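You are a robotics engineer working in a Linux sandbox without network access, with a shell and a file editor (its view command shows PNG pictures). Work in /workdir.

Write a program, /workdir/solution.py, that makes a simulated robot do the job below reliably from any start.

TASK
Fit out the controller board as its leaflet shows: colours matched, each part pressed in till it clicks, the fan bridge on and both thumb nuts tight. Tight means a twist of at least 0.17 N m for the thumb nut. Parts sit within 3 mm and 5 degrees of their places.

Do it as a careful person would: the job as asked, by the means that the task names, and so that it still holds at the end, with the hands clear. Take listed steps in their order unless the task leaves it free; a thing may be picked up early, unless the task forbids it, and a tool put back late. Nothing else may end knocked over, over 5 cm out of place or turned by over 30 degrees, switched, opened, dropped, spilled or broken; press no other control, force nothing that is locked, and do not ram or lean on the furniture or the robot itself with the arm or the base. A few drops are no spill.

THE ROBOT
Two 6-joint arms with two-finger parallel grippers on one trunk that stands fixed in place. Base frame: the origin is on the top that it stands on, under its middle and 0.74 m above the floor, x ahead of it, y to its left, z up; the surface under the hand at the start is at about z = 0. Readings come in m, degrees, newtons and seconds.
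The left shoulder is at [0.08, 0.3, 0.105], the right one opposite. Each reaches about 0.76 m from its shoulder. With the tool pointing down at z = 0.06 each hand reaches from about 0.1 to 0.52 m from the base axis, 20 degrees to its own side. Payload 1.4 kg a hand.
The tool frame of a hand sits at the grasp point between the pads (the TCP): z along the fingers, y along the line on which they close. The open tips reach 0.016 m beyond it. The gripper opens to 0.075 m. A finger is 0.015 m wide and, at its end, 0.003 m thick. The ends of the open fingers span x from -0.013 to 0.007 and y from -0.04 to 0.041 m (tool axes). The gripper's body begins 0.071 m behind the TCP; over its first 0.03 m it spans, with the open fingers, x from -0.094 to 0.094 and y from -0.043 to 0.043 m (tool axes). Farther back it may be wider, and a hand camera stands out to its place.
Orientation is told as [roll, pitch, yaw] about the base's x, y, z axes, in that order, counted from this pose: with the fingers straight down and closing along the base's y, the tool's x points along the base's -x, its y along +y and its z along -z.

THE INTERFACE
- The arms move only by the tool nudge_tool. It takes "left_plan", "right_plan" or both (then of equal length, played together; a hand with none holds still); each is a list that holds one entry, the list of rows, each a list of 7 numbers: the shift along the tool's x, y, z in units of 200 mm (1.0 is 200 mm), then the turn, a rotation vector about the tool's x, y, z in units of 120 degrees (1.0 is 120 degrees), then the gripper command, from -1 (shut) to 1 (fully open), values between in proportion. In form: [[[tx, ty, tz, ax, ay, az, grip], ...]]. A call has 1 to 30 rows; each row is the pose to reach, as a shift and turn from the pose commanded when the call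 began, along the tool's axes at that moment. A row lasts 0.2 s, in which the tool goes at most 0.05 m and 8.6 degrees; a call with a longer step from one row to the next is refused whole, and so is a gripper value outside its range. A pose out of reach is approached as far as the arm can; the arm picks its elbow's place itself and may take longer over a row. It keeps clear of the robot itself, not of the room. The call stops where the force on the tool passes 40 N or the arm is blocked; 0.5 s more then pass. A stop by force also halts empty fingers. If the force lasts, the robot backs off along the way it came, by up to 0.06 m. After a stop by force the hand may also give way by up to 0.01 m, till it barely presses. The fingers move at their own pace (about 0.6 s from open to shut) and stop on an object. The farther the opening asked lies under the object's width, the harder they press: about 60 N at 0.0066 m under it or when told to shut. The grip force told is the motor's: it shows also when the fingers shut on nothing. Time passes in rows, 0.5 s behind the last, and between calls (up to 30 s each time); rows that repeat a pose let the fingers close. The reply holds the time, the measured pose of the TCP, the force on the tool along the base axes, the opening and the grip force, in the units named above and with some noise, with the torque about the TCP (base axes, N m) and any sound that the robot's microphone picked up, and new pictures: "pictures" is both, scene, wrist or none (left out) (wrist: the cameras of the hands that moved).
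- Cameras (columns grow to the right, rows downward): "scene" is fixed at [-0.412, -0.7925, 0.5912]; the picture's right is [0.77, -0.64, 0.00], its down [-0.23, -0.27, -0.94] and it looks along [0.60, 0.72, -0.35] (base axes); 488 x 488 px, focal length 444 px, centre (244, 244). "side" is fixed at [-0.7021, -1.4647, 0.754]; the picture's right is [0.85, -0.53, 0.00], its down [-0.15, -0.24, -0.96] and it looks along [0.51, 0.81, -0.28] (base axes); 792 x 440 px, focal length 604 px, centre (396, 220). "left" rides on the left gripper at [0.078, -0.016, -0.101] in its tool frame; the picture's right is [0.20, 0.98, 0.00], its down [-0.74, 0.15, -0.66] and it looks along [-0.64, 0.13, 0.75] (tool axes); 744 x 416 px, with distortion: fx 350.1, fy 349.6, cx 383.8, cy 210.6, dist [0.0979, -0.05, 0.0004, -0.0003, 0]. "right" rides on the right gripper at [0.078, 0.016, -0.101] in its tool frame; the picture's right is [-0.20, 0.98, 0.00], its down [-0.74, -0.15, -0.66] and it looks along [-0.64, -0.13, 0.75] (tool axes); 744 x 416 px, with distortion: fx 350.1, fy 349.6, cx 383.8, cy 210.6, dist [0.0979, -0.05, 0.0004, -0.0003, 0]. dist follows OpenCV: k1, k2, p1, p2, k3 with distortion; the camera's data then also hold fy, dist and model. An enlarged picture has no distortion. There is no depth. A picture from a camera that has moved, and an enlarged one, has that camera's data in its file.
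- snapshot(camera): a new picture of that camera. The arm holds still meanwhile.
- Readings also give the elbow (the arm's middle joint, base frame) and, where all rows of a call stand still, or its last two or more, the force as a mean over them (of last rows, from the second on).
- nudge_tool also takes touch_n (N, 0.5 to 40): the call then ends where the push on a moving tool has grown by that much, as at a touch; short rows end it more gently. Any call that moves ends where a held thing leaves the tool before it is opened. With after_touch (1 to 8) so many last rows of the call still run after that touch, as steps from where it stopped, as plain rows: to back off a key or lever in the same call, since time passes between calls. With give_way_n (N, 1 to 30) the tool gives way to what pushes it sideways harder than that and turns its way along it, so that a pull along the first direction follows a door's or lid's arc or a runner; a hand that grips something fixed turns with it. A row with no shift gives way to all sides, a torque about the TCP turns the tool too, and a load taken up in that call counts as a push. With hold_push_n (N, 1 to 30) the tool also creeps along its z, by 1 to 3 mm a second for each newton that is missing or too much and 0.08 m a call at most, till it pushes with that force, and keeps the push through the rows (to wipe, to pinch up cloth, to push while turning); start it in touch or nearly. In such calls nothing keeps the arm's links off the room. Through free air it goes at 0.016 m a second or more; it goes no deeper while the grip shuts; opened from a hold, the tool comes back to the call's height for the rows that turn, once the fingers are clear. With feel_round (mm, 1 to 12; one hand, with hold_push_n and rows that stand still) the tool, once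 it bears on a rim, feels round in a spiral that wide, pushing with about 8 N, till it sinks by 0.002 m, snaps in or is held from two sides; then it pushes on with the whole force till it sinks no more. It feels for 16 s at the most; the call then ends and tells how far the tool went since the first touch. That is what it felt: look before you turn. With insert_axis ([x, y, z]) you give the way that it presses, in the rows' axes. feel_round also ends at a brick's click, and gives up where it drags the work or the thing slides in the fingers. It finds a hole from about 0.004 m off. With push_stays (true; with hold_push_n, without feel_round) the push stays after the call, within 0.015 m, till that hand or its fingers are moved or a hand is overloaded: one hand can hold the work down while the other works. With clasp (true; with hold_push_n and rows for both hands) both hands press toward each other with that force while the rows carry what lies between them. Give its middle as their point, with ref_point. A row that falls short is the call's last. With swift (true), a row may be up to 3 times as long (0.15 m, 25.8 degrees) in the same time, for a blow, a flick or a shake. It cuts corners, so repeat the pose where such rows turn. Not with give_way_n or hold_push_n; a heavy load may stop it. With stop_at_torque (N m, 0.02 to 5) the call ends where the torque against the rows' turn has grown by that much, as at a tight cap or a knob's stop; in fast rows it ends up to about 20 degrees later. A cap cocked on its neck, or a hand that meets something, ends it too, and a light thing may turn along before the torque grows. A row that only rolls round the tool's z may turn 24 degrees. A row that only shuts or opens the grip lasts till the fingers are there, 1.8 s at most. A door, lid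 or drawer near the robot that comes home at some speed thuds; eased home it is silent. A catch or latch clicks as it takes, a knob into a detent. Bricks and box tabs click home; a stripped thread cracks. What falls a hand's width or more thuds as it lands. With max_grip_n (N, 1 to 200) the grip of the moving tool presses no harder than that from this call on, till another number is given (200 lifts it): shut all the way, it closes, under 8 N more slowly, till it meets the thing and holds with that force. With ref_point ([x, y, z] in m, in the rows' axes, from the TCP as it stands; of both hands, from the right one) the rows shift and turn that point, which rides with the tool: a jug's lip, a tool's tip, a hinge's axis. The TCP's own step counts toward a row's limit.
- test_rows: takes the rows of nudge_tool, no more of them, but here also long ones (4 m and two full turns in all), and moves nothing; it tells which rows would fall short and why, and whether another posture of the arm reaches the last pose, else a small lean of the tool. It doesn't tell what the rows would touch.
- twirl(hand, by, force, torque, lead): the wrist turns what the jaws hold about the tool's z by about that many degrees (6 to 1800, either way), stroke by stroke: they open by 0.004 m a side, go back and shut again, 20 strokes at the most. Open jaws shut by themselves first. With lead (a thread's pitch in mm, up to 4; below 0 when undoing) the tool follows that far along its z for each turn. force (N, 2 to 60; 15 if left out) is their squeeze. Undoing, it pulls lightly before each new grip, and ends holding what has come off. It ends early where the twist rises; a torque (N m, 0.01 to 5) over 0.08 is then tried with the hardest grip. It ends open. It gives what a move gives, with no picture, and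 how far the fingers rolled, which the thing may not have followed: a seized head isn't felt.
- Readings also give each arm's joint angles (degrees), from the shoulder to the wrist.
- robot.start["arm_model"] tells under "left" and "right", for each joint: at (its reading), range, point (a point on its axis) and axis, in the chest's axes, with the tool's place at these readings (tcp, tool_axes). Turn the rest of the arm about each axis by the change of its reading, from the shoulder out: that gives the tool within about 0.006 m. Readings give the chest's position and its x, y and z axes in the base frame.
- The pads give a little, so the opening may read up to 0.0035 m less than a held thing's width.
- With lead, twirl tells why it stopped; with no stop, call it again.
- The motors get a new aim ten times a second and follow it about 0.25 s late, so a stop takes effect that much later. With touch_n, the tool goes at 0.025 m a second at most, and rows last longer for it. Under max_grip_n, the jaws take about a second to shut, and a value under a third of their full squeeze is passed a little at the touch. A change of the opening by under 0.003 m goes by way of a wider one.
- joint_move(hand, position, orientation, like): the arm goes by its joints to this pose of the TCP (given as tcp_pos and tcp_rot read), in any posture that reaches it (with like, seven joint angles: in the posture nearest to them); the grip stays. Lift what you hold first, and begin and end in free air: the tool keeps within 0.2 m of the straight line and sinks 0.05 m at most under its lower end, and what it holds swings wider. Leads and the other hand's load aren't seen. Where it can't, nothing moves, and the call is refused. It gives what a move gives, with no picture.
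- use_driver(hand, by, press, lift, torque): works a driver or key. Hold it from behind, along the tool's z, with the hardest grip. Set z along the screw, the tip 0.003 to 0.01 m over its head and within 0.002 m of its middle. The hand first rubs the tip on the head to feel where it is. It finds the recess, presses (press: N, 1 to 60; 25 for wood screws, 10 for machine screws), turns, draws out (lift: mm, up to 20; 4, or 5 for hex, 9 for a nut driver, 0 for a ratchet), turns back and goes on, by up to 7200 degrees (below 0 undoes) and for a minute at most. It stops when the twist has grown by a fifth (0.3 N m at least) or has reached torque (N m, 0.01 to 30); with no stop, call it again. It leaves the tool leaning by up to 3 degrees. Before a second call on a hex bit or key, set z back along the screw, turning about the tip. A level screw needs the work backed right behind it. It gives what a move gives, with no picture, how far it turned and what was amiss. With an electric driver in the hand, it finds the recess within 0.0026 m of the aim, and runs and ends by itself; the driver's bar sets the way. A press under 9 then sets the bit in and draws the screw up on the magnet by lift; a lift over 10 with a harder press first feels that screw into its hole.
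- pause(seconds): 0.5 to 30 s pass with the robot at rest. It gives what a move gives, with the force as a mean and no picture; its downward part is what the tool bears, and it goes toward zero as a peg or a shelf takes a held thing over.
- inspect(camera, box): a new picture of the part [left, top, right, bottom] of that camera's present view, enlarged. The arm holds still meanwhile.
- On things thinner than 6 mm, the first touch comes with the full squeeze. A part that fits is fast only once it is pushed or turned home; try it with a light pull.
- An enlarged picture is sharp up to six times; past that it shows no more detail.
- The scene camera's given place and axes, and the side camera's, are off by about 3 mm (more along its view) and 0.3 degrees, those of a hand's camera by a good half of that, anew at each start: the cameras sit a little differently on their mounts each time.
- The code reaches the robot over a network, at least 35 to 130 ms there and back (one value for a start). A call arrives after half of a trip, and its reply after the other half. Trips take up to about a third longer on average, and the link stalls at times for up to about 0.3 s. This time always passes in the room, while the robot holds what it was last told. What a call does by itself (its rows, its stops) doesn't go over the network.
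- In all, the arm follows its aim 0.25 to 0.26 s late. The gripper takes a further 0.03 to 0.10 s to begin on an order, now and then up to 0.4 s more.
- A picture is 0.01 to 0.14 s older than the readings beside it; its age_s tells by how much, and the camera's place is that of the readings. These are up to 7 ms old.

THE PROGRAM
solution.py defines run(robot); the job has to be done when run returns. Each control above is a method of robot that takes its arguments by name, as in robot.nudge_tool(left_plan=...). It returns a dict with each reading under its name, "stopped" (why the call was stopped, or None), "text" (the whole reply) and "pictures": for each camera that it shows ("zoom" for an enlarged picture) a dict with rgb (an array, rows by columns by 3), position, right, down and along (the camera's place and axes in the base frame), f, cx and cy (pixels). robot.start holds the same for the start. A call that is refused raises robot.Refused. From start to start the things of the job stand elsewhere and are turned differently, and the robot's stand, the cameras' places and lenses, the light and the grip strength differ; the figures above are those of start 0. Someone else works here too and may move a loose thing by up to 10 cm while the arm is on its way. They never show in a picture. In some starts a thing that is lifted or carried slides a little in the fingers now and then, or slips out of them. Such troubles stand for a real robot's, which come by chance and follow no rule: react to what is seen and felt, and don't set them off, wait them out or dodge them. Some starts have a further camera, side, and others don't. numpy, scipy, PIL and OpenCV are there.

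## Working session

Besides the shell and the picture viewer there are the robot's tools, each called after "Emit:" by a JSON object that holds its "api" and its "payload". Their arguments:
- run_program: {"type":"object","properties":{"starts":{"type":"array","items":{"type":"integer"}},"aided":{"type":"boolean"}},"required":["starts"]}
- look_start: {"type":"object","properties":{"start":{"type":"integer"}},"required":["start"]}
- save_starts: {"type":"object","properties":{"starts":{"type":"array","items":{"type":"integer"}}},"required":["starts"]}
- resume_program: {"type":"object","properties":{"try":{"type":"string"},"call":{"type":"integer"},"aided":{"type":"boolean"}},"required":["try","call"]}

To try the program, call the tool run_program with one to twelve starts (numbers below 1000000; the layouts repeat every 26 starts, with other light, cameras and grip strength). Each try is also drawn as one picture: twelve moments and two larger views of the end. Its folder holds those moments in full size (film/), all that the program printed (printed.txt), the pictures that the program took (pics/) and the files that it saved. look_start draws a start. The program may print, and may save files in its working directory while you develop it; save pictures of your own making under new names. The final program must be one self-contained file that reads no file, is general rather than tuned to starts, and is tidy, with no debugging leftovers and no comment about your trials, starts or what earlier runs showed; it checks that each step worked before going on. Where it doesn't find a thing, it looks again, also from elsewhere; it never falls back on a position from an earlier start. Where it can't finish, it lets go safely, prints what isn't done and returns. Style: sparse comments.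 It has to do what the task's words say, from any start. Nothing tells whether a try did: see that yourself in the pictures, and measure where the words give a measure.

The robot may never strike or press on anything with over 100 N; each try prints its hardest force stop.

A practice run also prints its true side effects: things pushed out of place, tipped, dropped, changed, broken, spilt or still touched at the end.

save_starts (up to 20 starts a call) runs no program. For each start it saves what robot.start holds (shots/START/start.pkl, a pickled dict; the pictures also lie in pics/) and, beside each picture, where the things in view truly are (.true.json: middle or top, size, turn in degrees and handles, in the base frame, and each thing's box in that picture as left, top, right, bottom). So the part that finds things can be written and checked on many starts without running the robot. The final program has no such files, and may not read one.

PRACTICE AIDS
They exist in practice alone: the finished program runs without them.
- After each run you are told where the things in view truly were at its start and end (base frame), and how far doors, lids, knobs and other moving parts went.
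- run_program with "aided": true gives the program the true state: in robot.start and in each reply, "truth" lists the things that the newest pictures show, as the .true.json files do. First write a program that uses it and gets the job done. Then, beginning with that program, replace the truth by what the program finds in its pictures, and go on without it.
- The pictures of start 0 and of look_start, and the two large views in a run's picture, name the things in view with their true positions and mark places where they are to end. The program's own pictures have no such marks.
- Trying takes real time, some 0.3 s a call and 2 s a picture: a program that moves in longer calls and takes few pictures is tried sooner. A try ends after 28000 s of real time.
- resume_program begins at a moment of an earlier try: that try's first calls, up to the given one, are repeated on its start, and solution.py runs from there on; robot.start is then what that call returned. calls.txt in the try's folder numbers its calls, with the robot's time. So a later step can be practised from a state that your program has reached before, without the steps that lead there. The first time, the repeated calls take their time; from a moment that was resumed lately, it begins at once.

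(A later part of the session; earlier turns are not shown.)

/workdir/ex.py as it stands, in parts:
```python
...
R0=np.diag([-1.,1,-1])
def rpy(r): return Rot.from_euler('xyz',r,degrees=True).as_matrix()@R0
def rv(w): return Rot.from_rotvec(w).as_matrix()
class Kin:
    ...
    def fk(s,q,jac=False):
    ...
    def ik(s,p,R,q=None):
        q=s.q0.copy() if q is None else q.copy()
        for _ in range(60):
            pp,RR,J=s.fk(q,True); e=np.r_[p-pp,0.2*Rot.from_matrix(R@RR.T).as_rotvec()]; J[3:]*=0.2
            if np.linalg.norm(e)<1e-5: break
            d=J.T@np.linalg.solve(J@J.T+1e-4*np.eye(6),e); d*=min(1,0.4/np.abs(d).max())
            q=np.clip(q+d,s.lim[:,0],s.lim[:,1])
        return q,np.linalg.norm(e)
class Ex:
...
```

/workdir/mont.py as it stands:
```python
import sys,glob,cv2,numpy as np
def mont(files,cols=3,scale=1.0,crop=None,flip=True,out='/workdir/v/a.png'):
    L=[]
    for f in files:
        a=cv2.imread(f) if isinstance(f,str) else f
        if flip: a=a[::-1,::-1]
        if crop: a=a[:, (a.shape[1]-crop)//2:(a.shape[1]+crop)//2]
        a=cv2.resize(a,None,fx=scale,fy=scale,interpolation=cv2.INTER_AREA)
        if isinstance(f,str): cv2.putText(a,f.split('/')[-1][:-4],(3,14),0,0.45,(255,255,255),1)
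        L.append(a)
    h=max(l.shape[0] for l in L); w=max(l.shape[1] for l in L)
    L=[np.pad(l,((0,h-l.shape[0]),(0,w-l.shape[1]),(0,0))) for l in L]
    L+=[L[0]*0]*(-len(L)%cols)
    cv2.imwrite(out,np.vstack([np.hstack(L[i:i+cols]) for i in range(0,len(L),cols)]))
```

View /workdir/v/a.png

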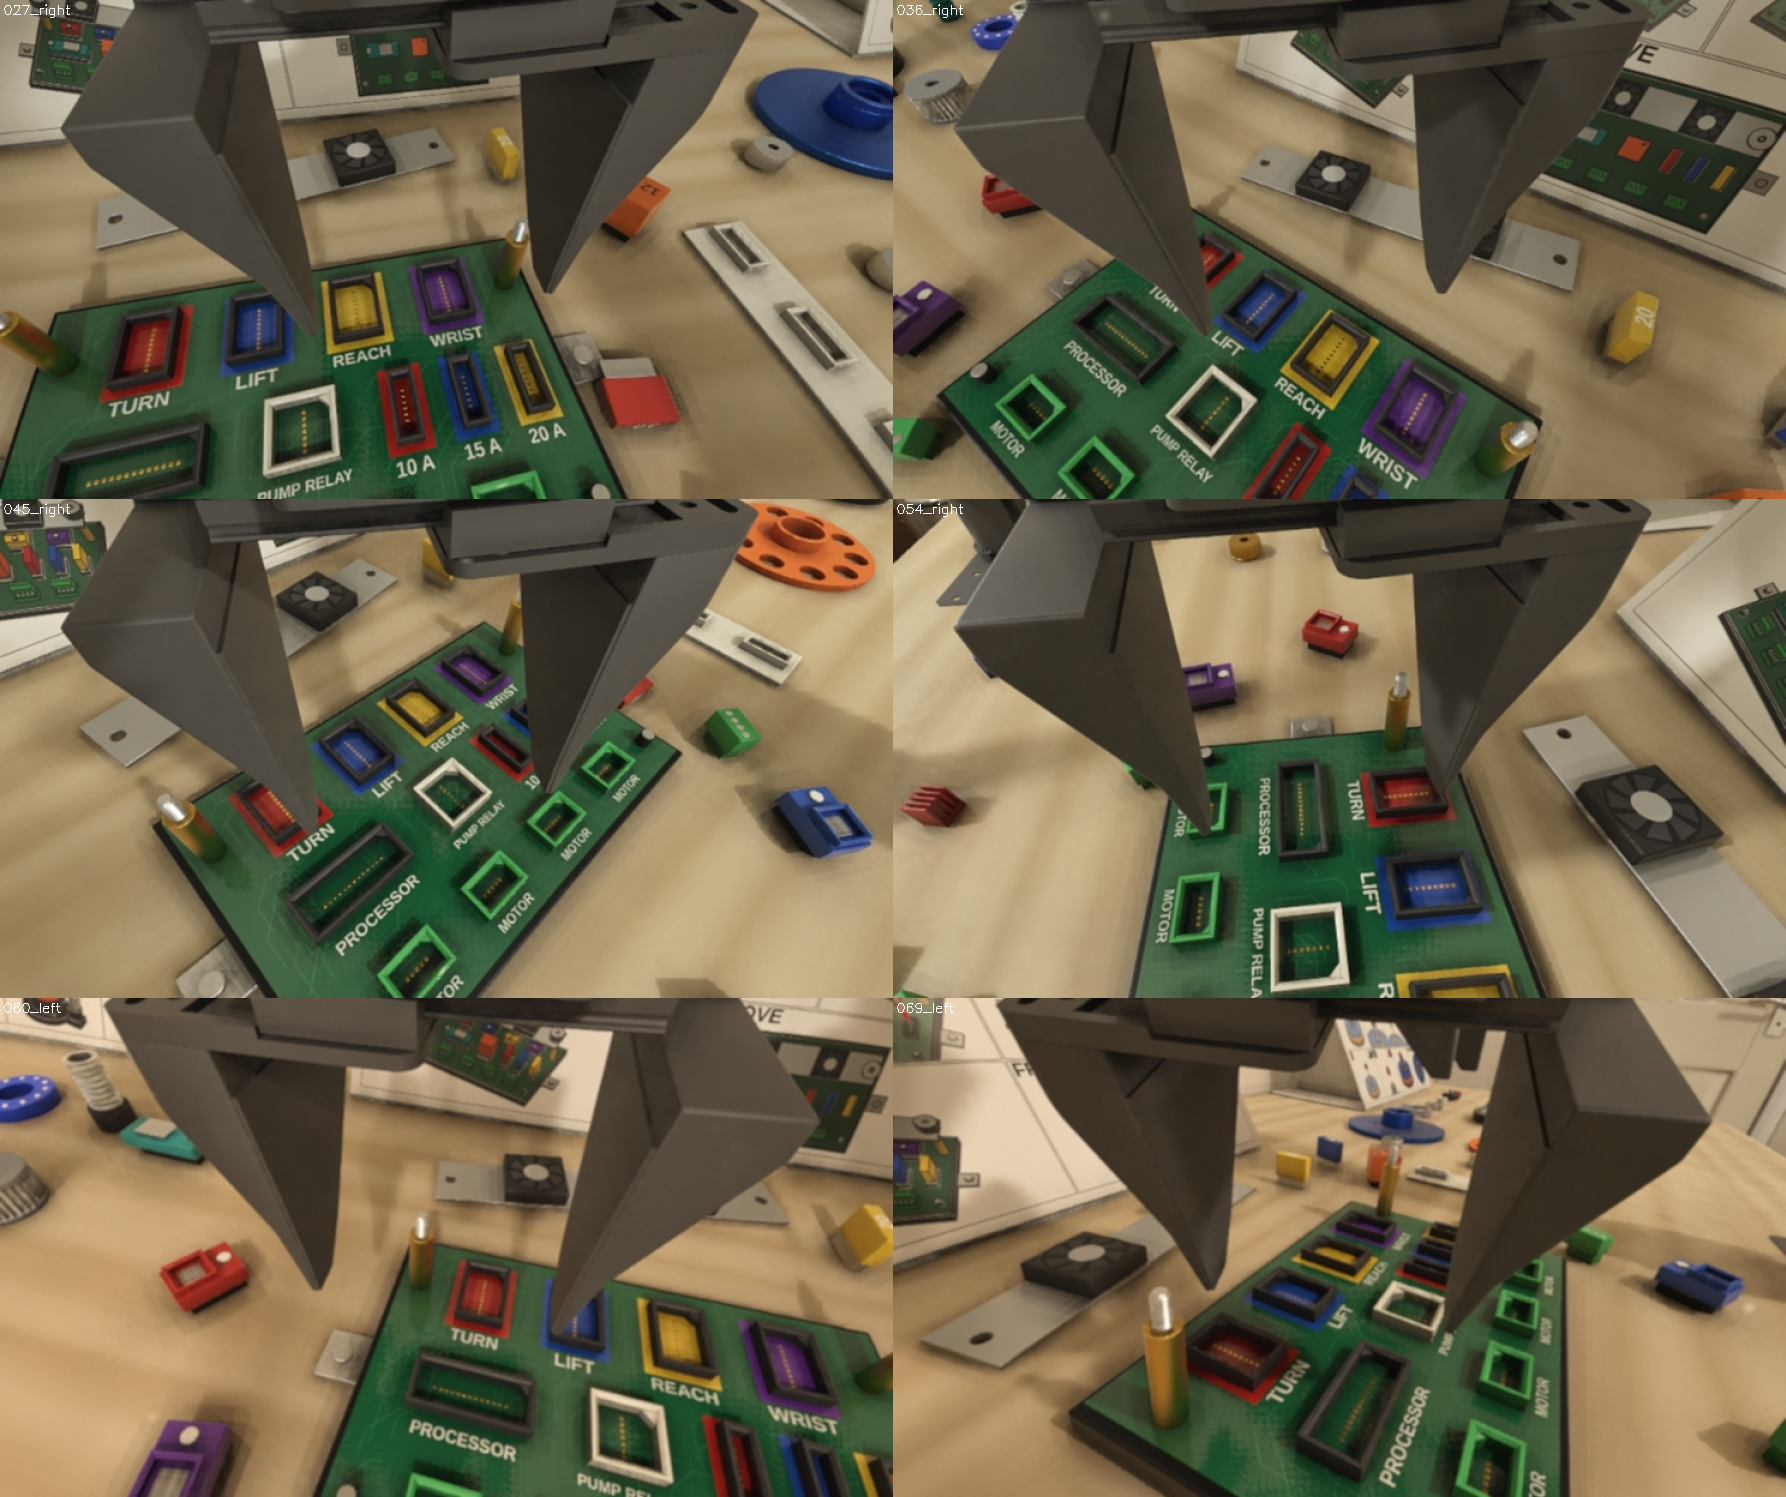

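View /workdir/v/b.png

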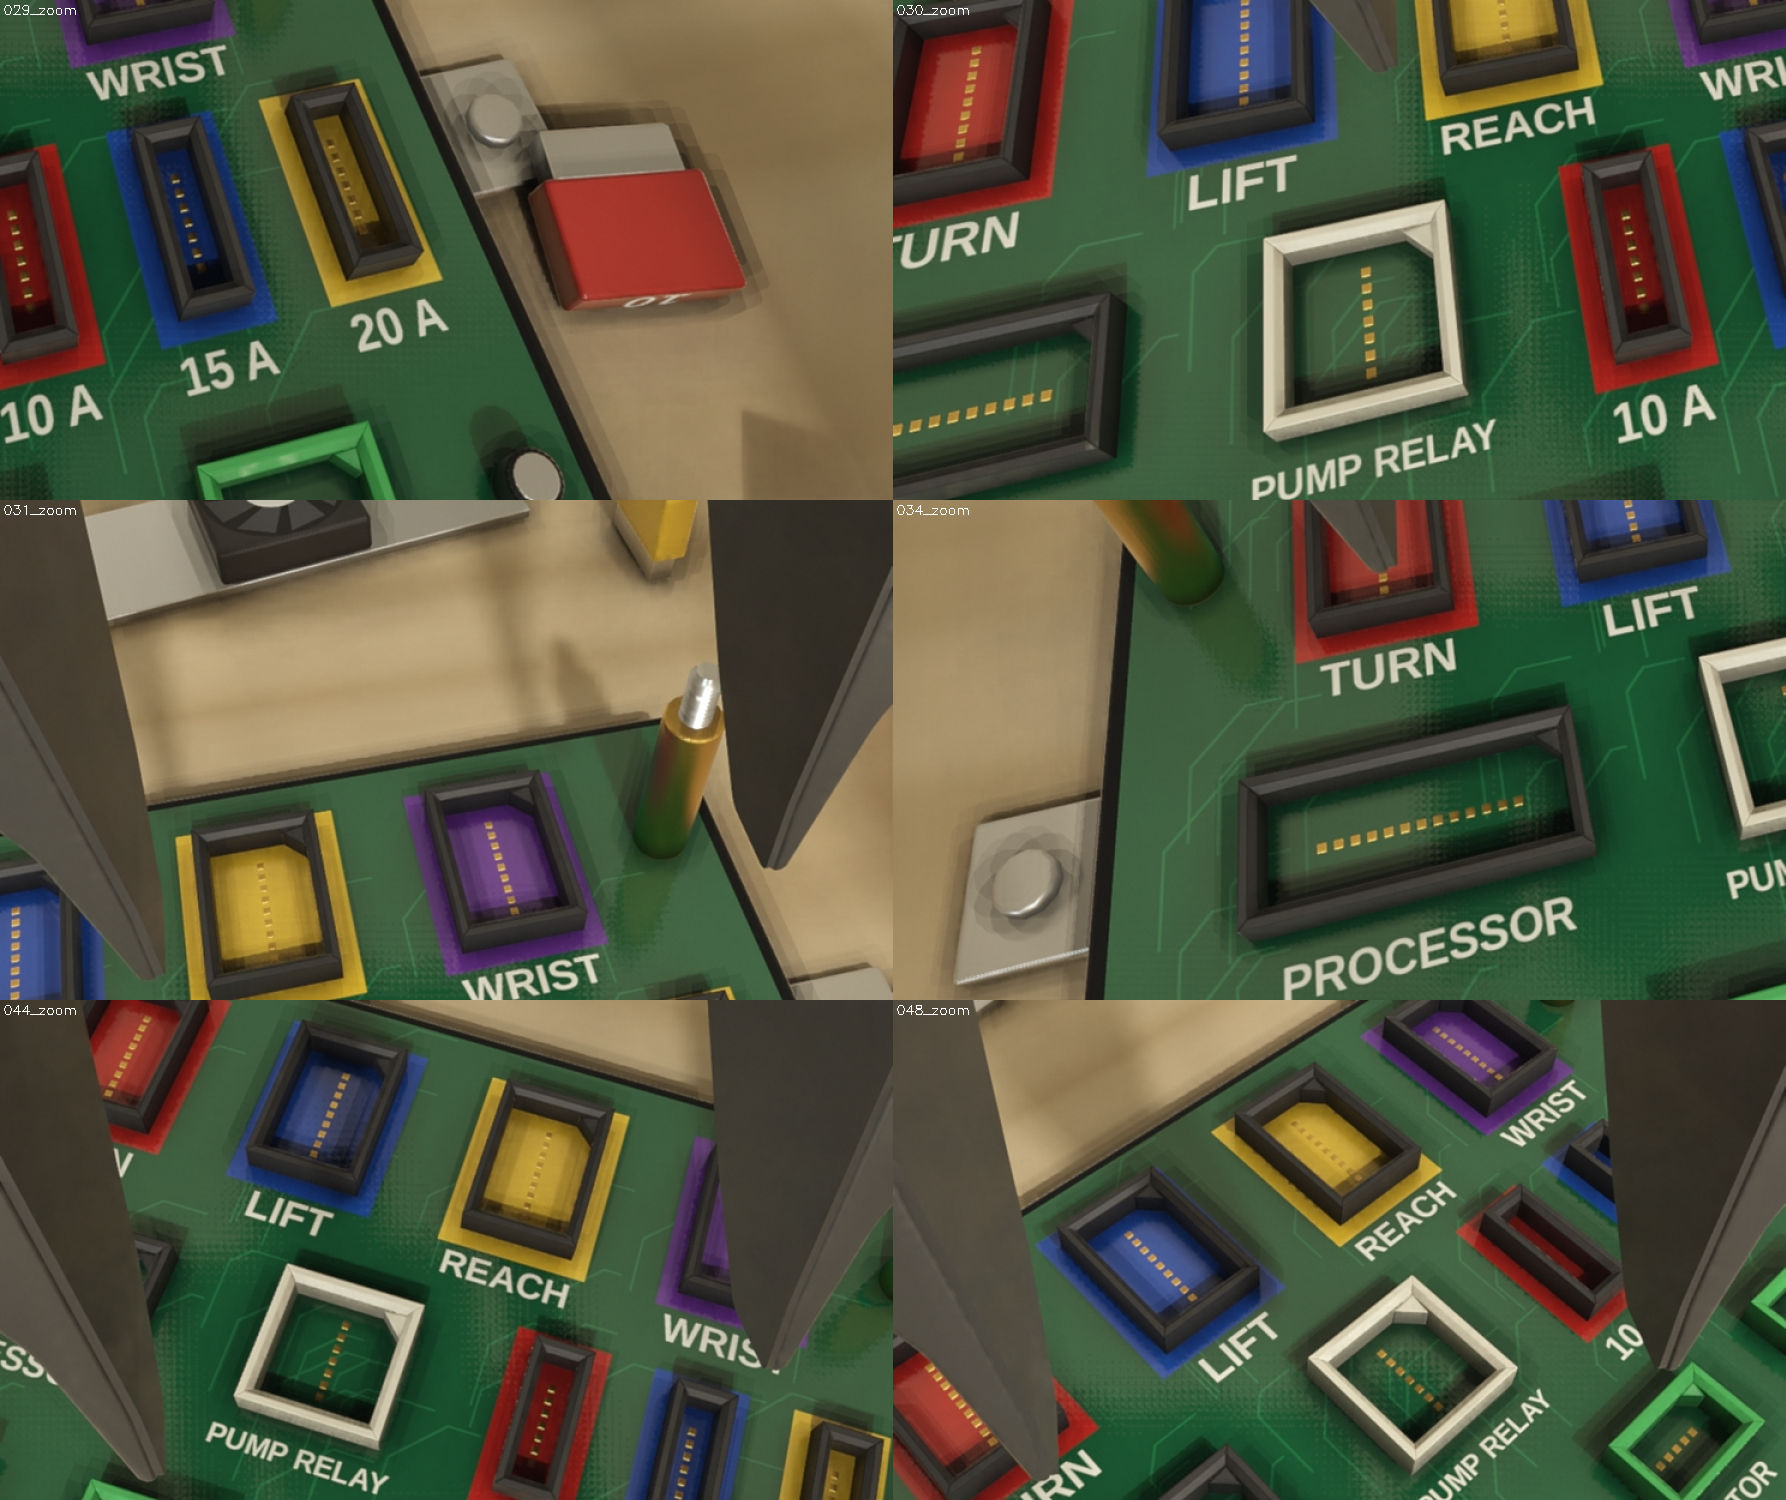

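```bash
cd /workdir
cat > solution.py <<'EOF'
import sys; sys.path.insert(0,'/workdir')
from ex import *
def run(robot):
    E=Ex(robot); h='right'; K=Kin(robot.start,h)
    t=time.time(); o=robot.test_rows(right_plan=[[[0,0,0,0,0,0,1],[0.9,0,0.3,0,0,0,1],[0.9,0,0.3,0,0,0.6,1],[-2,0,0,0,0,0,1]]]); print(time.time()-t,o)
    t=time.time(); o=robot.test_rows(right_plan=[[[0,0,0.1,0,0,0,1]]]); print(time.time()-t,o)
    p0=np.array([0.33,-0.15,0.09])
    t=time.time(); o=robot.joint_move(hand=h,position=list(p0),orientation=[0,0,0]); print(time.time()-t,o['text'],list(o))
    E.cmd[h]=(p0,R0.copy())
    log=[]
    def meas(o):
        q=np.radians(np.array(o[h+'_joint angles'])[[0,1,3,4,5,6]])
        return K.ik(np.array(o[h+'_tcp_pos']),rpy(o[h+'_tcp_rot']),q)[0]
    qc=K.ik(p0,R0,meas(o))[0]
    def rows(qs):
        pa,Ra=E.cmd[h]; out=[]
        for q in qs:
            p,R=K.fk(q); out.append(list(Ra.T@(p-pa)/0.2)+list(Rot.from_matrix(Ra.T@R).as_rotvec(degrees=True)/120)+[1])
        E.cmd[h]=(p,R)
        t=time.time(); o=robot.nudge_tool(right_plan=[out],pictures='none')
        return o,time.time()-t
    f=open('fric.txt','w')
    print('start',np.degrees(meas(o)-qc).round(2),file=f)
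    d=0
    for st in [0.25]*10+[-0.25]*16+[2,0,0,-4,0,2]:
        d+=st; q=qc+np.radians(d)*np.array([1,1,-1,1,1,1])
        o,dt=rows([q]); print(d,np.degrees(meas(o)-qc).round(2),np.degrees(meas(o)-q).round(2),o[h+'_ft_force'],round(dt,2),o['t'],file=f)
    for pat in ([2,-1.6,1.2,-0.9,0.6,-0.3,0],[-2,1.6,-1.2,0.9,-0.6,0.3,0],[3,-3,2,-2,1.5,-1.5,1,-1,0.5,-0.5,0]):
        o,dt=rows([q+np.radians(a)*np.array([1,1,-1,1,1,1]) for a in pat]); print('dither',np.degrees(meas(o)-q).round(2),round(dt,2),file=f)
    for pic in ('wrist','wrist'):
        t=time.time(); robot.snapshot(camera='right'); print('snap',time.time()-t,file=f)
        t=time.time(); robot.inspect(camera='right',box=[200,100,500,270]); print('insp',time.time()-t,file=f)
    t=time.time(); robot.inspect(camera='scene',box=[200,250,400,400]); print('insp',time.time()-t,file=f)
    t=time.time(); robot.pause(seconds=5); print('pause',time.time()-t,file=f)
EOF
```

```text
(no output)
```

Emit:
{"api": "run_program", "payload": {"starts": [0]}}

```text
start 0: the program ran to its end; ended at 41 s after 44 calls; force stops 0; side effects: none; picture: runs/007_start0/film.png
truly, at the start (base frame, m): fan bridge middle [0.482, -0.095, 0.007], turned -80.0 degrees; red driver module middle [0.343, 0.108, 0.011], turned 56.0 degrees; red heat sink middle [0.132, -0.008, 0.009], turned 78.0 degrees; blue driver module middle [0.181, -0.225, 0.011], turned 56.0 degrees; blue heat sink middle [0.113, 0.11, 0.009], turned -151.0 degrees; yellow driver module middle [0.498, 0.196, 0.011], turned 128.0 degrees; yellow heat sink middle [0.438, 0.126, 0.009], turned 13.0 degrees; purple driver module middle [0.261, 0.064, 0.011], turned 99.0 degrees; purple heat sink middle [0.192, 0.105, 0.009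], turned 91.0 degrees; terminal block middle [0.127, -0.086, 0.011], turned -100.0 degrees; terminal block middle [0.229, 0.006, 0.011], turned 126.0 degrees; terminal block middle [0.168, -0.109, 0.011], turned -132.0 degrees; terminal block middle [0.236, -0.247, 0.011], turned -32.0 degrees; processor module middle [0.439, 0.197, 0.01], turned 89.0 degrees; relay middle [0.401, -0.292, 0.016], turned 31.0 degrees; red fuse middle [0.302, -0.242, 0.005], turned 179.0 degrees
truly, at the end (base frame, m): fan bridge middle [0.482, -0.095, 0.007], turned -80.0 degrees; red driver module middle [0.343, 0.108, 0.011], turned 56.0 degrees; red heat sink middle [0.132, -0.008, 0.009], turned 78.0 degrees; blue driver module middle [0.181, -0.225, 0.011], turned 56.0 degrees; blue heat sink middle [0.113, 0.11, 0.009], turned -151.0 degrees; yellow driver module middle [0.498, 0.196, 0.011], turned 128.0 degrees; yellow heat sink middle [0.438, 0.126, 0.009], turned 13.0 degrees; purple driver module middle [0.261, 0.064, 0.011], turned 99.0 degrees; purple heat sink middle [0.192, 0.105, 0.009], turned 91.0 degrees; terminal block middle [0.127, -0.086, 0.011], turned -100.0 degrees; terminal block middle [0.229, 0.006, 0.011], turned 126.0 degrees; terminal block middle [0.168, -0.109, 0.011], turned -132.0 degrees; terminal block middle [0.236, -0.247, 0.011], turned -32.0 degrees; processor module middle [0.439, 0.197, 0.01], turned 89.0 degrees; relay middle [0.401, -0.292, 0.016], turned 31.0 degrees; red fuse middle [0.302, -0.242, 0.005], turned 179.0 degrees
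0.1852414608001709 {'stopped': None, 'text': 'right hand would fall short: row 4 (row 4: joint 4 at its end (1 is at the shoulder); short by 0.314 m and 39.0 degrees; no clear posture reaches the last pose from here)', 'right hand would fall short': 'row 4 (row 4: joint 4 at its end (1 is at the shoulder); short by 0.314 m and 39.0 degrees; no clear posture reaches the last pose from here)', 'pictures': {}}
0.09682488441467285 {'stopped': None, 'text': 'every row is in reach', 'every row is in reach': '', 'pictures': {}}
0.456392765045166 t: 1.4
left_tcp_pos: [0.3936, 0.2956, 0.1164]
left_tcp_rot: [-0.4, 1.8, 0.0]
left_ft_force: [2.4, -0.5, 1.0]
left_wrist_torque: [-0.02, -0.02, 0.0]
left_finger_gap: 0.0748
left_grip_force: 0.0
left_joint angles: [0.5, 25.3, 0.0, 75.8, 80.7, 89.6, 0.5]
left_elbow: [0.1927, 0.3001, 0.344]
right_tcp_pos: [0.3306, -0.1484, 0.0886]
right_tcp_rot: [0.3, 0.3, 0.0]
right_ft_force: [5.6, 2.7, 1.5]
right_wrist_torque: [0.03, 0.01, 0.05]
right_finger_gap: 0.0752
right_grip_force: 0.0
right_joint angles: [25.5, 17.5, 0.0, 92.7, 70.0, 89.6, 25.5]
right_elbow: [0.1494, -0.2581, 0.3569]
chest position: [0.0001, 0.0, 0.1051]
chest axes: [[1.0, 0.0, 0.0], [0.0, 1.0, 0.0], [0.0, 0.0, 1.0]] ['stopped', 'text', 't', 'left_tcp_pos', 'left_tcp_rot', 'left_ft_force', 'left_wrist_torque', 'left_finger_gap', 'left_grip_force', 'left_joint angles', 'left_elbow', 'right_tcp_pos', 'right_tcp_rot', 'right_ft_force', 'right_wrist_torque', 'right_finger_gap', 'right_grip_force', 'right_joint angles', 'right_elbow', 'chest position', 'chest axes', 'pictures']
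```

```bash
cd /workdir; d=$(ls -d runs/*_start0 | tail -1); head -c 1500 $d/printed.txt; cat $d/fric.txt; ls -la $d/.link
```

```text
0.1852414608001709 {'stopped': None, 'text': 'right hand would fall short: row 4 (row 4: joint 4 at its end (1 is at the shoulder); short by 0.314 m and 39.0 degrees; no clear posture reaches the last pose from here)', 'right hand would fall short': 'row 4 (row 4: joint 4 at its end (1 is at the shoulder); short by 0.314 m and 39.0 degrees; no clear posture reaches the last pose from here)', 'pictures': {}}
0.09682488441467285 {'stopped': None, 'text': 'every row is in reach', 'every row is in reach': '', 'pictures': {}}
0.456392765045166 t: 1.4
left_tcp_pos: [0.3936, 0.2956, 0.1164]
left_tcp_rot: [-0.4, 1.8, 0.0]
left_ft_force: [2.4, -0.5, 1.0]
left_wrist_torque: [-0.02, -0.02, 0.0]
left_finger_gap: 0.0748
left_grip_force: 0.0
left_joint angles: [0.5, 25.3, 0.0, 75.8, 80.7, 89.6, 0.5]
left_elbow: [0.1927, 0.3001, 0.344]
right_tcp_pos: [0.3306, -0.1484, 0.0886]
right_tcp_rot: [0.3, 0.3, 0.0]
right_ft_force: [5.6, 2.7, 1.5]
right_wrist_torque: [0.03, 0.01, 0.05]
right_finger_gap: 0.0752
right_grip_force: 0.0
right_joint angles: [25.5, 17.5, 0.0, 92.7, 70.0, 89.6, 25.5]
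right_elbow: [0.1494, -0.2581, 0.3569]
chest position: [0.0001, 0.0, 0.1051]
chest axes: [[1.0, 0.0, 0.0], [0.0, 1.0, 0.0], [0.0, 0.0, 1.0]] ['stopped', 'text', 't', 'left_tcp_pos', 'left_tcp_rot', 'left_ft_force', 'left_wrist_torque', 'left_finger_gap', 'left_grip_force', 'left_joint angles', 'left_elbow', 'right_tcp_pos', 'right_tcp_rot', 'right_ft_force', 'right_wrist_torque', 'right_finger_gap', 'right_grip_start [ 0.    0.44 -0.2  -0.1  -0.4   0.  ]
0.25 [ 0.11  0.49 -0.18  0.01 -0.26 -0.09] [-0.14  0.24  0.07 -0.24 -0.51 -0.34] [2.3, 1.7, 0.1] 0.35 2.2
0.5 [ 0.32  0.54 -0.23  0.41  0.1   0.02] [-0.18  0.04  0.27 -0.09 -0.4  -0.48] [-1.4, 0.6, -1.2] 0.34 3.0
0.75 [ 0.45  0.58 -0.51  0.82  0.45  0.65] [-0.3  -0.17  0.24  0.07 -0.3  -0.1 ] [-1.0, -1.2, -0.5] 0.33 3.9
1.0 [ 0.67  0.56 -0.54  0.92  0.77  0.67] [-0.33 -0.44  0.46 -0.08 -0.23 -0.33] [-3.3, -2.0, -1.6] 0.33 4.7
1.25 [ 0.95  0.61 -0.74  0.98  0.81  0.95] [-0.3  -0.64  0.51 -0.27 -0.44 -0.3 ] [-1.7, -1.4, -0.6] 0.33 5.5
1.5 [ 1.3   1.02 -0.9   1.22  1.34  1.21] [-0.2  -0.48  0.6  -0.28 -0.16 -0.29] [-2.4, -2.1, -1.9] 0.55 6.4
1.75 [ 1.31  1.05 -0.94  1.23  1.34  1.21] [-0.44 -0.7   0.81 -0.52 -0.41 -0.54] [-1.6, -0.8, -0.8] 0.32 7.2
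2.0 [ 1.82  1.61 -1.59  1.84  1.86  1.73] [-0.18 -0.39  0.41 -0.16 -0.14 -0.27] [-2.8, -2.9, -1.7] 0.33 8.1
2.25 [ 1.84  1.67 -1.65  1.84  1.86  1.75] [-0.41 -0.58  0.6  -0.41 -0.39 -0.5 ] [-2.9, -1.3, -0.3] 0.32 8.9
2.5 [ 2.12  2.09 -2.09  2.36  2.38  1.94] [-0.38 -0.41  0.41 -0.14 -0.12 -0.56] [-3.5, -2.5, -1.7] 0.33 9.7
2.25 [ 2.09  2.08 -2.09  2.33  2.29  1.9 ] [-0.16 -0.17  0.16  0.08  0.04 -0.35] [-1.1, -0.8, -0.5] 0.33 10.6
2.0 [ 1.98  2.06 -2.11  2.01  2.25  1.9 ] [-0.02  0.06 -0.11  0.01  0.25 -0.1 ] [2.3, 0.4, 0.4] 0.5 11.4
1.75 [ 1.7   2.03 -2.04  1.87  1.86  1.61] [-0.05  0.28 -0.29  0.12  0.11 -0.14] [1.5, 1.8, -0.2] 0.34 12.2
1.5 [ 1.69  2.02 -2.03  1.86  1.86  1.6 ] [ 0.19  0.52 -0.53  0.36  0.36  0.1 ] [2.7, 1.5, 0.7] 0.35 13.1
1.25 [ 1.21  1.8  -1.75  1.56  1.43  1.22] [-0.04  0.55 -0.5   0.31  0.18 -0.03] [3.0, 2.5, 0.6] 0.32 13.9
1.0 [ 1.18  1.87 -1.83  1.66  1.38  1.18] [ 0.18  0.87 -0.83  0.66  0.38  0.18] [4.2, 1.9, 1.1] 0.48 14.8
0.75 [ 0.91  1.38 -1.03  0.95  1.25  1.02] [ 0.16  0.63 -0.28  0.2   0.5   0.27] [3.9, 1.4, 0.5] 0.33 15.6
0.5 [ 0.57  1.38 -1.    0.78  0.77  0.77] [ 0.07  0.88 -0.5   0.28  0.27  0.27] [3.3, 1.8, 0.6] 0.5 16.4
0.25 [ 0.5   0.89 -0.57  0.43  0.63  0.7 ] [ 0.25  0.64 -0.32  0.18  0.38  0.45] [3.3, 2.1, 0.5] 0.34 17.2
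0.0 [ 0.01  0.63 -0.26  0.21  0.05  0.31] [ 0.01  0.63 -0.26  0.21  0.05  0.31] [5.6, 4.0, 1.1] 0.37 18.1
-0.25 [ 0.03  0.38  0.04 -0.2   0.01 -0.07] [ 0.28  0.63 -0.21  0.05  0.26  0.18] [3.7, 1.1, 0.2] 0.34 18.9
-0.5 [-0.17  0.07  0.3  -0.51 -0.05 -0.27] [ 0.33  0.57 -0.2  -0.01  0.45  0.23] [0.3, 0.8, 1.2] 0.32 19.7
-0.75 [-0.69 -0.05  0.47 -0.68 -0.54 -0.59] [ 0.06  0.7  -0.28  0.07  0.21  0.16] [3.5, 2.5, 1.2] 0.33 20.6
-1.0 [-0.71 -0.28  0.54 -0.78 -0.64 -0.61] [ 0.29  0.72 -0.46  0.22  0.36  0.39] [5.2, 2.9, 1.0] 0.5 21.4
-1.25 [-0.91 -0.27  0.6  -0.84 -0.64 -0.71] [ 0.34  0.98 -0.65  0.41  0.61  0.54] [3.2, 2.4, 0.8] 0.33 22.2
-1.5 [-1.28 -0.69  1.07 -1.23 -1.15 -1.07] [ 0.22  0.81 -0.43  0.27  0.35  0.43] [4.2, 2.7, 1.4] 0.36 23.1
0.5 [ 0.32 -0.28  0.05  0.36  0.27  0.32] [-0.18 -0.78  0.55 -0.14 -0.23 -0.18] [-5.9, -4.2, -2.4] 0.39 24.0
0.5 [ 0.36 -0.14 -0.09  0.4   0.36  0.36] [-0.14 -0.64  0.41 -0.1  -0.14 -0.14] [-3.1, -2.5, -0.6] 0.31 24.9
0.5 [ 0.36 -0.14 -0.09  0.4   0.36  0.36] [-0.14 -0.64  0.41 -0.1  -0.14 -0.14] [-2.9, -2.4, -1.6] 0.32 25.7
-3.5 [-3.18 -2.84  2.94 -3.1  -3.09 -3.16] [ 0.32  0.66 -0.56  0.4   0.41  0.34] [5.3, 3.0, 0.2] 0.51 26.5
-3.5 [-3.2  -2.84  2.97 -3.13 -3.09 -3.17] [ 0.3   0.66 -0.53  0.37  0.41  0.33] [2.9, 1.7, 1.2] 0.32 27.4
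-1.5 [-1.57 -2.17  2.17 -1.85 -1.47 -1.57] [-0.07 -0.67  0.67 -0.35  0.03 -0.07] [-4.7, -3.4, -2.8] 0.32 28.2
dither [0.17 0.18 0.18 0.03 0.02 0.17] 0.73
dither [ 0.13 -0.04  0.01  0.11  0.05  0.13] 0.77
dither [ 0.18  0.25 -0.3   0.09 -0.04 -0.01] 1.19
snap 0.7141602039337158
insp 0.5664234161376953
snap 0.5544524192810059
insp 0.5045337677001953
insp 0.3547217845916748
pause 1.7482080459594727
ls: cannot access 'runs/007_start0/.link': No such file or directory
```

```bash
cd /workdir
cat >> ex.py <<'EOF'
class Jx:
    def __init__(s,robot,h,p0,r=(0,0,0)):
        s.r=robot; s.h=h; s.K=Kin(robot.start,h); s.g=1
        s.o=robot.joint_move(hand=h,position=list(p0),orientation=list(r))
        s.cmd=(np.array(p0,float),rpy(r)); s.qc=s.K.ik(*s.cmd,s.meas())[0]; s.log=[]
    def meas(s):
        o=s.o;h=s.h
        q=np.radians(np.array(o[h+'_joint angles'])[[0,1,3,4,5,6]])
        return s.K.ik(np.array(o[h+'_tcp_pos']),rpy(o[h+'_tcp_rot']),q)[0]
    def rows(s,qs,tag='',**kw):
        pa,Ra=s.cmd; out=[]
        for q in qs:
            p,R=s.K.fk(q); out.append(list(Ra.T@(p-pa)/0.2)+list(Rot.from_matrix(Ra.T@R).as_rotvec(degrees=True)/120)+[s.g])
        s.cmd=(p,R); s.qc=q; kw.setdefault('pictures','none')
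        s.o=o=s.r.nudge_tool(**{s.h+'_plan':[out]},**kw)
        s.log.append(dict(tag=tag,qc=q,q=s.meas(),F=o[s.h+'_ft_force'],T=o[s.h+'_wrist_torque'],stopped=o['stopped'],t=o['t']))
        return o
    def line(s,p,R,step=0.03):
        pa,Ra=s.cmd; w=Rot.from_matrix(R@Ra.T).as_rotvec(); n=int(max(1,np.ceil(np.linalg.norm(p-pa)/step),np.ceil(np.linalg.norm(w)/0.13)))
        q=s.qc; out=[]
        for k in range(1,n+1):
            q=s.K.ik(pa+(p-pa)*k/n,rv(w*k/n)@Ra,q)[0]; out.append(q)
        return out
EOF
cat > solution.py <<'EOF'
import sys; sys.path.insert(0,'/workdir')
from ex import *
def run(robot):
    rng=np.random.default_rng(0)
    J=Jx(robot,'right',[0.33,-0.15,0.09]); D=np.radians([.3,.65,.6,.35,.35,.35])
    for rep in range(10):
      for tag in ('plain','slow','d1','d2','d3','back'):
        p=np.array([0.33,-0.15,0.09])+rng.uniform(-0.012,0.012,3)
        if tag=='plain': L=J.line(p,R0); L+=[L[-1]]*2
        if tag=='slow': L=J.line(p,R0,0.001)[-30:]
        if tag=='d1': L=J.line(p,R0); L+=[L[-1]+a*D for a in (3,-2.5,2,-1.6,1.3,-1,0.6,0)]
        if tag=='d2': L=J.line(p,R0); L+=[L[-1]+a*D for a in (4,-4,3.5,-3,2.6,-2.3,2,-1.8,1.6,-1.4,1.2,-1,0.8,-0.6,0)]
        if tag=='d3': L=J.line(p,R0); L+=[L[-1]+a*D for a in (3,3,-2,-2,1.4,1.4,-1,-1,0)]
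        if tag=='back': L=J.line(p,R0); L+=[L[-1]+a*D*np.array([1,-1,1,1,1,1]) for a in (4,4,3,2,1,0,-1,-1,0)]
        J.rows(L,tag)
    J.g=-1
    J.rows(J.line(np.array([0.3,-0.3,0.09]),R0)); J.rows(J.line(np.array([0.27,-0.31,0.03]),R0))
    for z in np.arange(0.025,-0.02,-0.004):
        L=J.line(np.array([0.27,-0.31,z]),R0); o=J.rows(L+L[-1:]*2,'press'); print(round(z,3),o['right_tcp_pos'],o['right_tcp_rot'],o['right_ft_force'],o['stopped'])
        if o['stopped']: break
    pickle.dump(J.log,open('log.pkl','wb'))
EOF
```

```text
(no output)
```

Emit:
{"api": "run_program", "payload": {"starts": [0]}}

```text
start 0: the program crashed; ended at 9 s after 4 calls; force stops 0; side effects: none; picture: runs/008_start0/film.png
truly, at the start (base frame, m): fan bridge middle [0.482, -0.095, 0.007], turned -80.0 degrees; red driver module middle [0.343, 0.108, 0.011], turned 56.0 degrees; red heat sink middle [0.132, -0.008, 0.009], turned 78.0 degrees; blue driver module middle [0.181, -0.225, 0.011], turned 56.0 degrees; blue heat sink middle [0.113, 0.11, 0.009], turned -151.0 degrees; yellow driver module middle [0.498, 0.196, 0.011], turned 128.0 degrees; yellow heat sink middle [0.438, 0.126, 0.009], turned 13.0 degrees; purple driver module middle [0.261, 0.064, 0.011], turned 99.0 degrees; purple heat sink middle [0.192, 0.105, 0.009], turned 91.0 degrees; terminal block middle [0.127, -0.086, 0.011], turned -100.0 degrees; terminal block middle [0.229, 0.006, 0.011], turned 126.0 degrees; terminal block middle [0.168, -0.109, 0.011], turned -132.0 degrees; terminal block middle [0.236, -0.247, 0.011], turned -32.0 degrees; processor module middle [0.439, 0.197, 0.01], turned 89.0 degrees; relay middle [0.401, -0.292, 0.016], turned 31.0 degrees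; red fuse middle [0.302, -0.242, 0.005], turned 179.0 degrees
truly, at the end (base frame, m): fan bridge middle [0.482, -0.095, 0.007], turned -80.0 degrees; red driver module middle [0.343, 0.108, 0.011], turned 56.0 degrees; red heat sink middle [0.132, -0.008, 0.009], turned 78.0 degrees; blue driver module middle [0.181, -0.225, 0.011], turned 56.0 degrees; blue heat sink middle [0.113, 0.11, 0.009], turned -151.0 degrees; yellow driver module middle [0.498, 0.196, 0.011], turned 128.0 degrees; yellow heat sink middle [0.438, 0.126, 0.009], turned 13.0 degrees; purple driver module middle [0.261, 0.064, 0.011], turned 99.0 degrees; purple heat sink middle [0.192, 0.105, 0.009], turned 91.0 degrees; terminal block middle [0.127, -0.086, 0.011], turned -100.0 degrees; terminal block middle [0.229, 0.006, 0.011], turned 126.0 degrees; terminal block middle [0.168, -0.109, 0.011], turned -132.0 degrees; terminal block middle [0.236, -0.247, 0.011], turned -32.0 degrees; processor module middle [0.439, 0.197, 0.01], turned 89.0 degrees; relay middle [0.401, -0.292, 0.016], turned 31.0 degrees; red fuse middle [0.302, -0.242, 0.005], turned 179.0 degrees
Traceback (most recent call last):
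  File "solution.py", line 15, in run
    J.rows(L,tag)
    ~~~~~~^^^^^^^
  File "/workdir/ex.py", line 68, in rows
    s.o=o=s.r.nudge_tool(**{s.h+'_plan':[out]},**kw)
          ~~~~~~~~~~~~~~^^^^^^^^^^^^^^^^^^^^^^^^^^^^
Refused: row 3 steps farther than a row can; nothing moved
```

```bash
cd /workdir; d=$(ls -d runs/*_start0 | tail -1); python3 -c "
from ex import *
np.set_printoptions(precision=2,suppress=True,linewidth=150)
L=pickle.load(open('$d/log.pkl','rb')); K=Kin(pickle.load(open('shots/0/start.pkl','rb')),'right')
for tag in ('plain','slow','d1','d2','d3','back'):
    S=[l for l in L if l['tag']==tag]; e=np.degrees([l['q']-l['qc'] for l in S]); c=np.array([K.fk(l['q'])[0]-K.fk(l['qc'])[0] for l in S])*1e3
    print(tag,e.mean(0),e.std(0),c.mean(0),c.std(0))
tau=np.array([K.fk(l['q'],True)[2].T@np.r_[l['F'],l['T']] for l in L]); e=np.array([l['q']-l['qc'] for l in L])
for j in range(6):
    a=np.polyfit(e[:,j],tau[:,j],1); print(j,a,np.std(tau[:,j]-np.polyval(a,e[:,j])),np.std(tau[:,j]))
for l,t in zip(L,tau):
    if l['tag']=='press': print(np.degrees(l['q']-l['qc']),t)
"
```

```text
Traceback (most recent call last):
  File "<string>", line 4, in <module>
    L=pickle.load(open('runs/008_start0/log.pkl','rb')); K=Kin(pickle.load(open('shots/0/start.pkl','rb')),'right')
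                  ~~~~^^^^^^^^^^^^^^^^^^^^^^^^^^^^^^^^
FileNotFoundError: [Errno 2] No such file or directory: 'runs/008_start0/log.pkl'
```

```bash
cd /workdir; sed -i 's/(4,-4,3.5,-3,2.6,/(2,-3,2.6,/; s/D=np.radians(\[.3,.65,.6,.35,.35,.35\])/D=np.radians([.3,.65,-.6,.35,.35,.35])/' solution.py
cat > an1.py <<'EOF'
from ex import *
import glob
d=sorted(glob.glob('runs/*'))[-1]
np.set_printoptions(precision=2,suppress=True,linewidth=150)
L=pickle.load(open(d+'/log.pkl','rb')); K=Kin(pickle.load(open('shots/0/start.pkl','rb')),'right')
for tag in dict.fromkeys(l['tag'] for l in L):
    S=[l for l in L if l['tag']==tag]; e=np.degrees([l['q']-l['qc'] for l in S]); c=np.array([K.fk(l['q'])[0]-K.fk(l['qc'])[0] for l in S])*1e3
    print(tag,e.mean(0),e.std(0),c.mean(0),c.std(0))
tau=np.array([K.fk(l['q'],True)[2].T@np.r_[l['F'],l['T']] for l in L]); e=np.array([l['q']-l['qc'] for l in L])
for j in range(6):
    a=np.polyfit(e[:,j],tau[:,j],1); print(j,a,np.std(tau[:,j]-np.polyval(a,e[:,j])),np.std(tau[:,j]))
for l,t in zip(L,tau):
    if l['tag']=='press': print(np.degrees(l['q']-l['qc']),t)
EOF
```

```text
(no output)
```

Emit:
{"api": "run_program", "payload": {"starts": [0]}}

```text
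start 0: the program ran to its end; ended at 189 s after 75 calls; force stops 0; side effects: none; picture: runs/009_start0/film.png
truly, at the start (base frame, m): fan bridge middle [0.482, -0.095, 0.007], turned -80.0 degrees; red driver module middle [0.343, 0.108, 0.011], turned 56.0 degrees; red heat sink middle [0.132, -0.008, 0.009], turned 78.0 degrees; blue driver module middle [0.181, -0.225, 0.011], turned 56.0 degrees; blue heat sink middle [0.113, 0.11, 0.009], turned -151.0 degrees; yellow driver module middle [0.498, 0.196, 0.011], turned 128.0 degrees; yellow heat sink middle [0.438, 0.126, 0.009], turned 13.0 degrees; purple driver module middle [0.261, 0.064, 0.011], turned 99.0 degrees; purple heat sink middle [0.192, 0.105, 0.009], turned 91.0 degrees; terminal block middle [0.127, -0.086, 0.011], turned -100.0 degrees; terminal block middle [0.229, 0.006, 0.011], turned 126.0 degrees; terminal block middle [0.168, -0.109, 0.011], turned -132.0 degrees; terminal block middle [0.236, -0.247, 0.011], turned -32.0 degrees; processor module middle [0.439, 0.197, 0.01], turned 89.0 degrees; relay middle [0.401, -0.292, 0.016], turned 31.0 degrees; red fuse middle [0.302, -0.242, 0.005], turned 179.0 degrees
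truly, at the end (base frame, m): fan bridge middle [0.482, -0.095, 0.007], turned -80.0 degrees; red driver module middle [0.343, 0.108, 0.011], turned 56.0 degrees; red heat sink middle [0.132, -0.008, 0.009], turned 78.0 degrees; blue driver module middle [0.181, -0.225, 0.011], turned 56.0 degrees; blue heat sink middle [0.113, 0.11, 0.009], turned -151.0 degrees; yellow driver module middle [0.498, 0.196, 0.011], turned 128.0 degrees; yellow heat sink middle [0.438, 0.126, 0.009], turned 13.0 degrees; purple driver module middle [0.261, 0.064, 0.011], turned 99.0 degrees; purple heat sink middle [0.192, 0.105, 0.009], turned 91.0 degrees; terminal block middle [0.127, -0.086, 0.011], turned -100.0 degrees; terminal block middle [0.229, 0.006, 0.011], turned 126.0 degrees; terminal block middle [0.168, -0.109, 0.011], turned -132.0 degrees; terminal block middle [0.236, -0.247, 0.011], turned -32.0 degrees; processor module middle [0.439, 0.197, 0.01], turned 89.0 degrees; relay middle [0.401, -0.292, 0.016], turned 31.0 degrees; red fuse middle [0.302, -0.242, 0.005], turned 179.0 degrees
0.025 [0.2718, -0.3113, 0.0266] [-0.5, 0.1, -0.2] [-0.3, 1.1, 0.7] None
0.021 [0.2712, -0.3113, 0.0231] [-0.5, -0.1, -0.1] [0.7, -0.1, 1.6] None
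0.017 [0.2724, -0.3114, 0.0206] [-0.5, -0.4, -0.2] [-1.0, 0.4, 1.2] None
0.013 [0.2715, -0.3112, 0.0159] [-0.5, -0.4, -0.1] [-0.8, 0.7, 1.1] None
0.009 [0.2721, -0.311, 0.0153] [-0.5, -0.5, -0.1] [-0.4, 0.3, 5.5] None
0.005 [0.2721, -0.3114, 0.015] [-0.5, -0.5, -0.2] [0.7, 0.1, 10.5] None
0.001 [0.2721, -0.3115, 0.0148] [-0.4, -0.5, -0.2] [0.2, 0.6, 13.4] None
-0.003 [0.2719, -0.3117, 0.0143] [-0.4, -0.5, -0.2] [0.1, 1.7, 16.3] None
-0.007 [0.2719, -0.3115, 0.0141] [-0.4, -0.4, -0.2] [-1.3, 1.1, 19.3] None
-0.011 [0.2719, -0.3115, 0.0139] [-0.3, -0.4, -0.2] [-0.6, 0.2, 23.0] None
-0.015 [0.2716, -0.3113, 0.0137] [-0.3, -0.4, -0.1] [0.3, 0.4, 26.4] None
-0.019 [0.2697, -0.3113, 0.0117] [-0.3, 0.1, -0.2] [0.0, 0.2, 27.6] None
```

```bash
cd /workdir; python3 an1.py
```

```text
plain [-0.14 -0.01  0.17  0.04  0.02 -0.14] [0.3  0.58 0.53 0.31 0.1  0.35] [-0.39 -1.26 -0.55] [1.45 1.96 2.76]
slow [ 0.01  0.37  0.26 -0.08  0.03  0.05] [0.2  0.35 0.49 0.32 0.12 0.3 ] [-0.79 -0.36 -2.87] [1.56 1.01 2.25]
d1 [ 0.01  0.05  0.1   0.08  0.04 -0.06] [0.08 0.17 0.2  0.16 0.08 0.18] [-0.7  -0.42 -0.59] [0.78 0.48 0.5 ]
d2 [ 0.    0.09  0.2  -0.22  0.08  0.03] [0.09 0.09 0.2  0.15 0.07 0.14] [ 0.05 -0.18 -1.36] [0.7  0.47 0.56]
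d3 [-0.09  0.05  0.27 -0.16 -0.04 -0.1 ] [0.12 0.11 0.31 0.13 0.12 0.18] [-0.32 -0.64 -1.33] [1.02 1.02 1.  ]
back [-0.02  0.01  0.37 -0.05  0.04  0.  ] [0.1  0.16 0.28 0.23 0.1  0.13] [-1.26 -0.89 -1.48] [0.72 0.59 0.77]
 [-0.29  0.76 -0.53  0.26  0.46 -0.09] [0.36 0.08 0.25 0.16 0.06 0.36] [ 1.2  -2.65 -0.7 ] [0.5  1.55 0.8 ]
press [-0.05 -1.59 -1.91  3.16  0.41  0.12] [0.08 1.38 1.26 2.64 0.08 0.07] [ 1.68 -1.37 13.58] [ 0.67  0.17 10.31]
0 [14.04  0.02] 0.18742941363329643 0.19246194921735107
1 [70.32 -0.07] 0.5706321088943282 1.2366631363034897
2 [68.5  -0.07] 0.6907190567159546 1.3771744859185637
3 [8.34 0.04] 0.5271005100990642 0.5767631280726566
4 [-7.55  0.03] 0.10783282475489427 0.11053637260718281
5 [ 4.53 -0.01] 0.06343524953397921 0.06605562919516068
[ 0.02  0.33 -0.71  0.47  0.5   0.22] [ 0.23 -0.08  0.02  0.14 -0.13  0.05]
[ 0.03 -0.06 -0.49  0.42  0.5   0.13] [-0.03 -0.33 -0.5  -0.06  0.06  0.01]
[-0.01 -0.25 -0.72  0.56  0.49  0.19] [ 0.04 -0.11  0.17  0.33 -0.    0.05]
[ 0.04 -0.39 -0.41  0.38  0.49  0.14] [ 0.16 -0.09  0.14  0.29 -0.02  0.01]
[ 0.09 -0.74 -0.93  1.16  0.48  0.19] [ 0.05 -1.   -0.85  0.35  0.01  0.02]
[-0.02 -1.17 -1.43  2.09  0.48  0.18] [ 0.02 -2.04 -2.13  0.31  0.02  0.01]
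[-0.1  -1.63 -1.94  3.06  0.38  0.1 ] [ 0.1  -2.6  -2.53  0.51 -0.04  0.05]
[-0.15 -2.12 -2.35  3.95  0.38  0.05] [ 0.32 -3.15 -3.01  0.66 -0.2   0.11]
[-0.1  -2.52 -2.9   5.01  0.38  0.1 ] [ 0.24 -3.63 -3.09  1.1  -0.08  0.02]
[-0.17 -3.03 -3.37  5.99  0.28  0.03] [ 0.03 -4.43 -4.05  1.05  0.08  0.01]
[-0.11 -3.62 -3.75  6.96  0.28 -0.01] [ 0.13 -5.19 -5.01  0.95 -0.02 -0.03]
[-0.13 -3.89 -3.93  7.9   0.3   0.07] [ 0.   -5.38 -5.08  1.09  0.01  0.04]
```

```bash
cd /workdir
python3 -c "
from mont import *
mont([f'shots/{s}/pics/000_{\"right\" if s%2 else \"left\"}.png' for s in range(28)],4,0.62)
"
```

```text
(no output)
```

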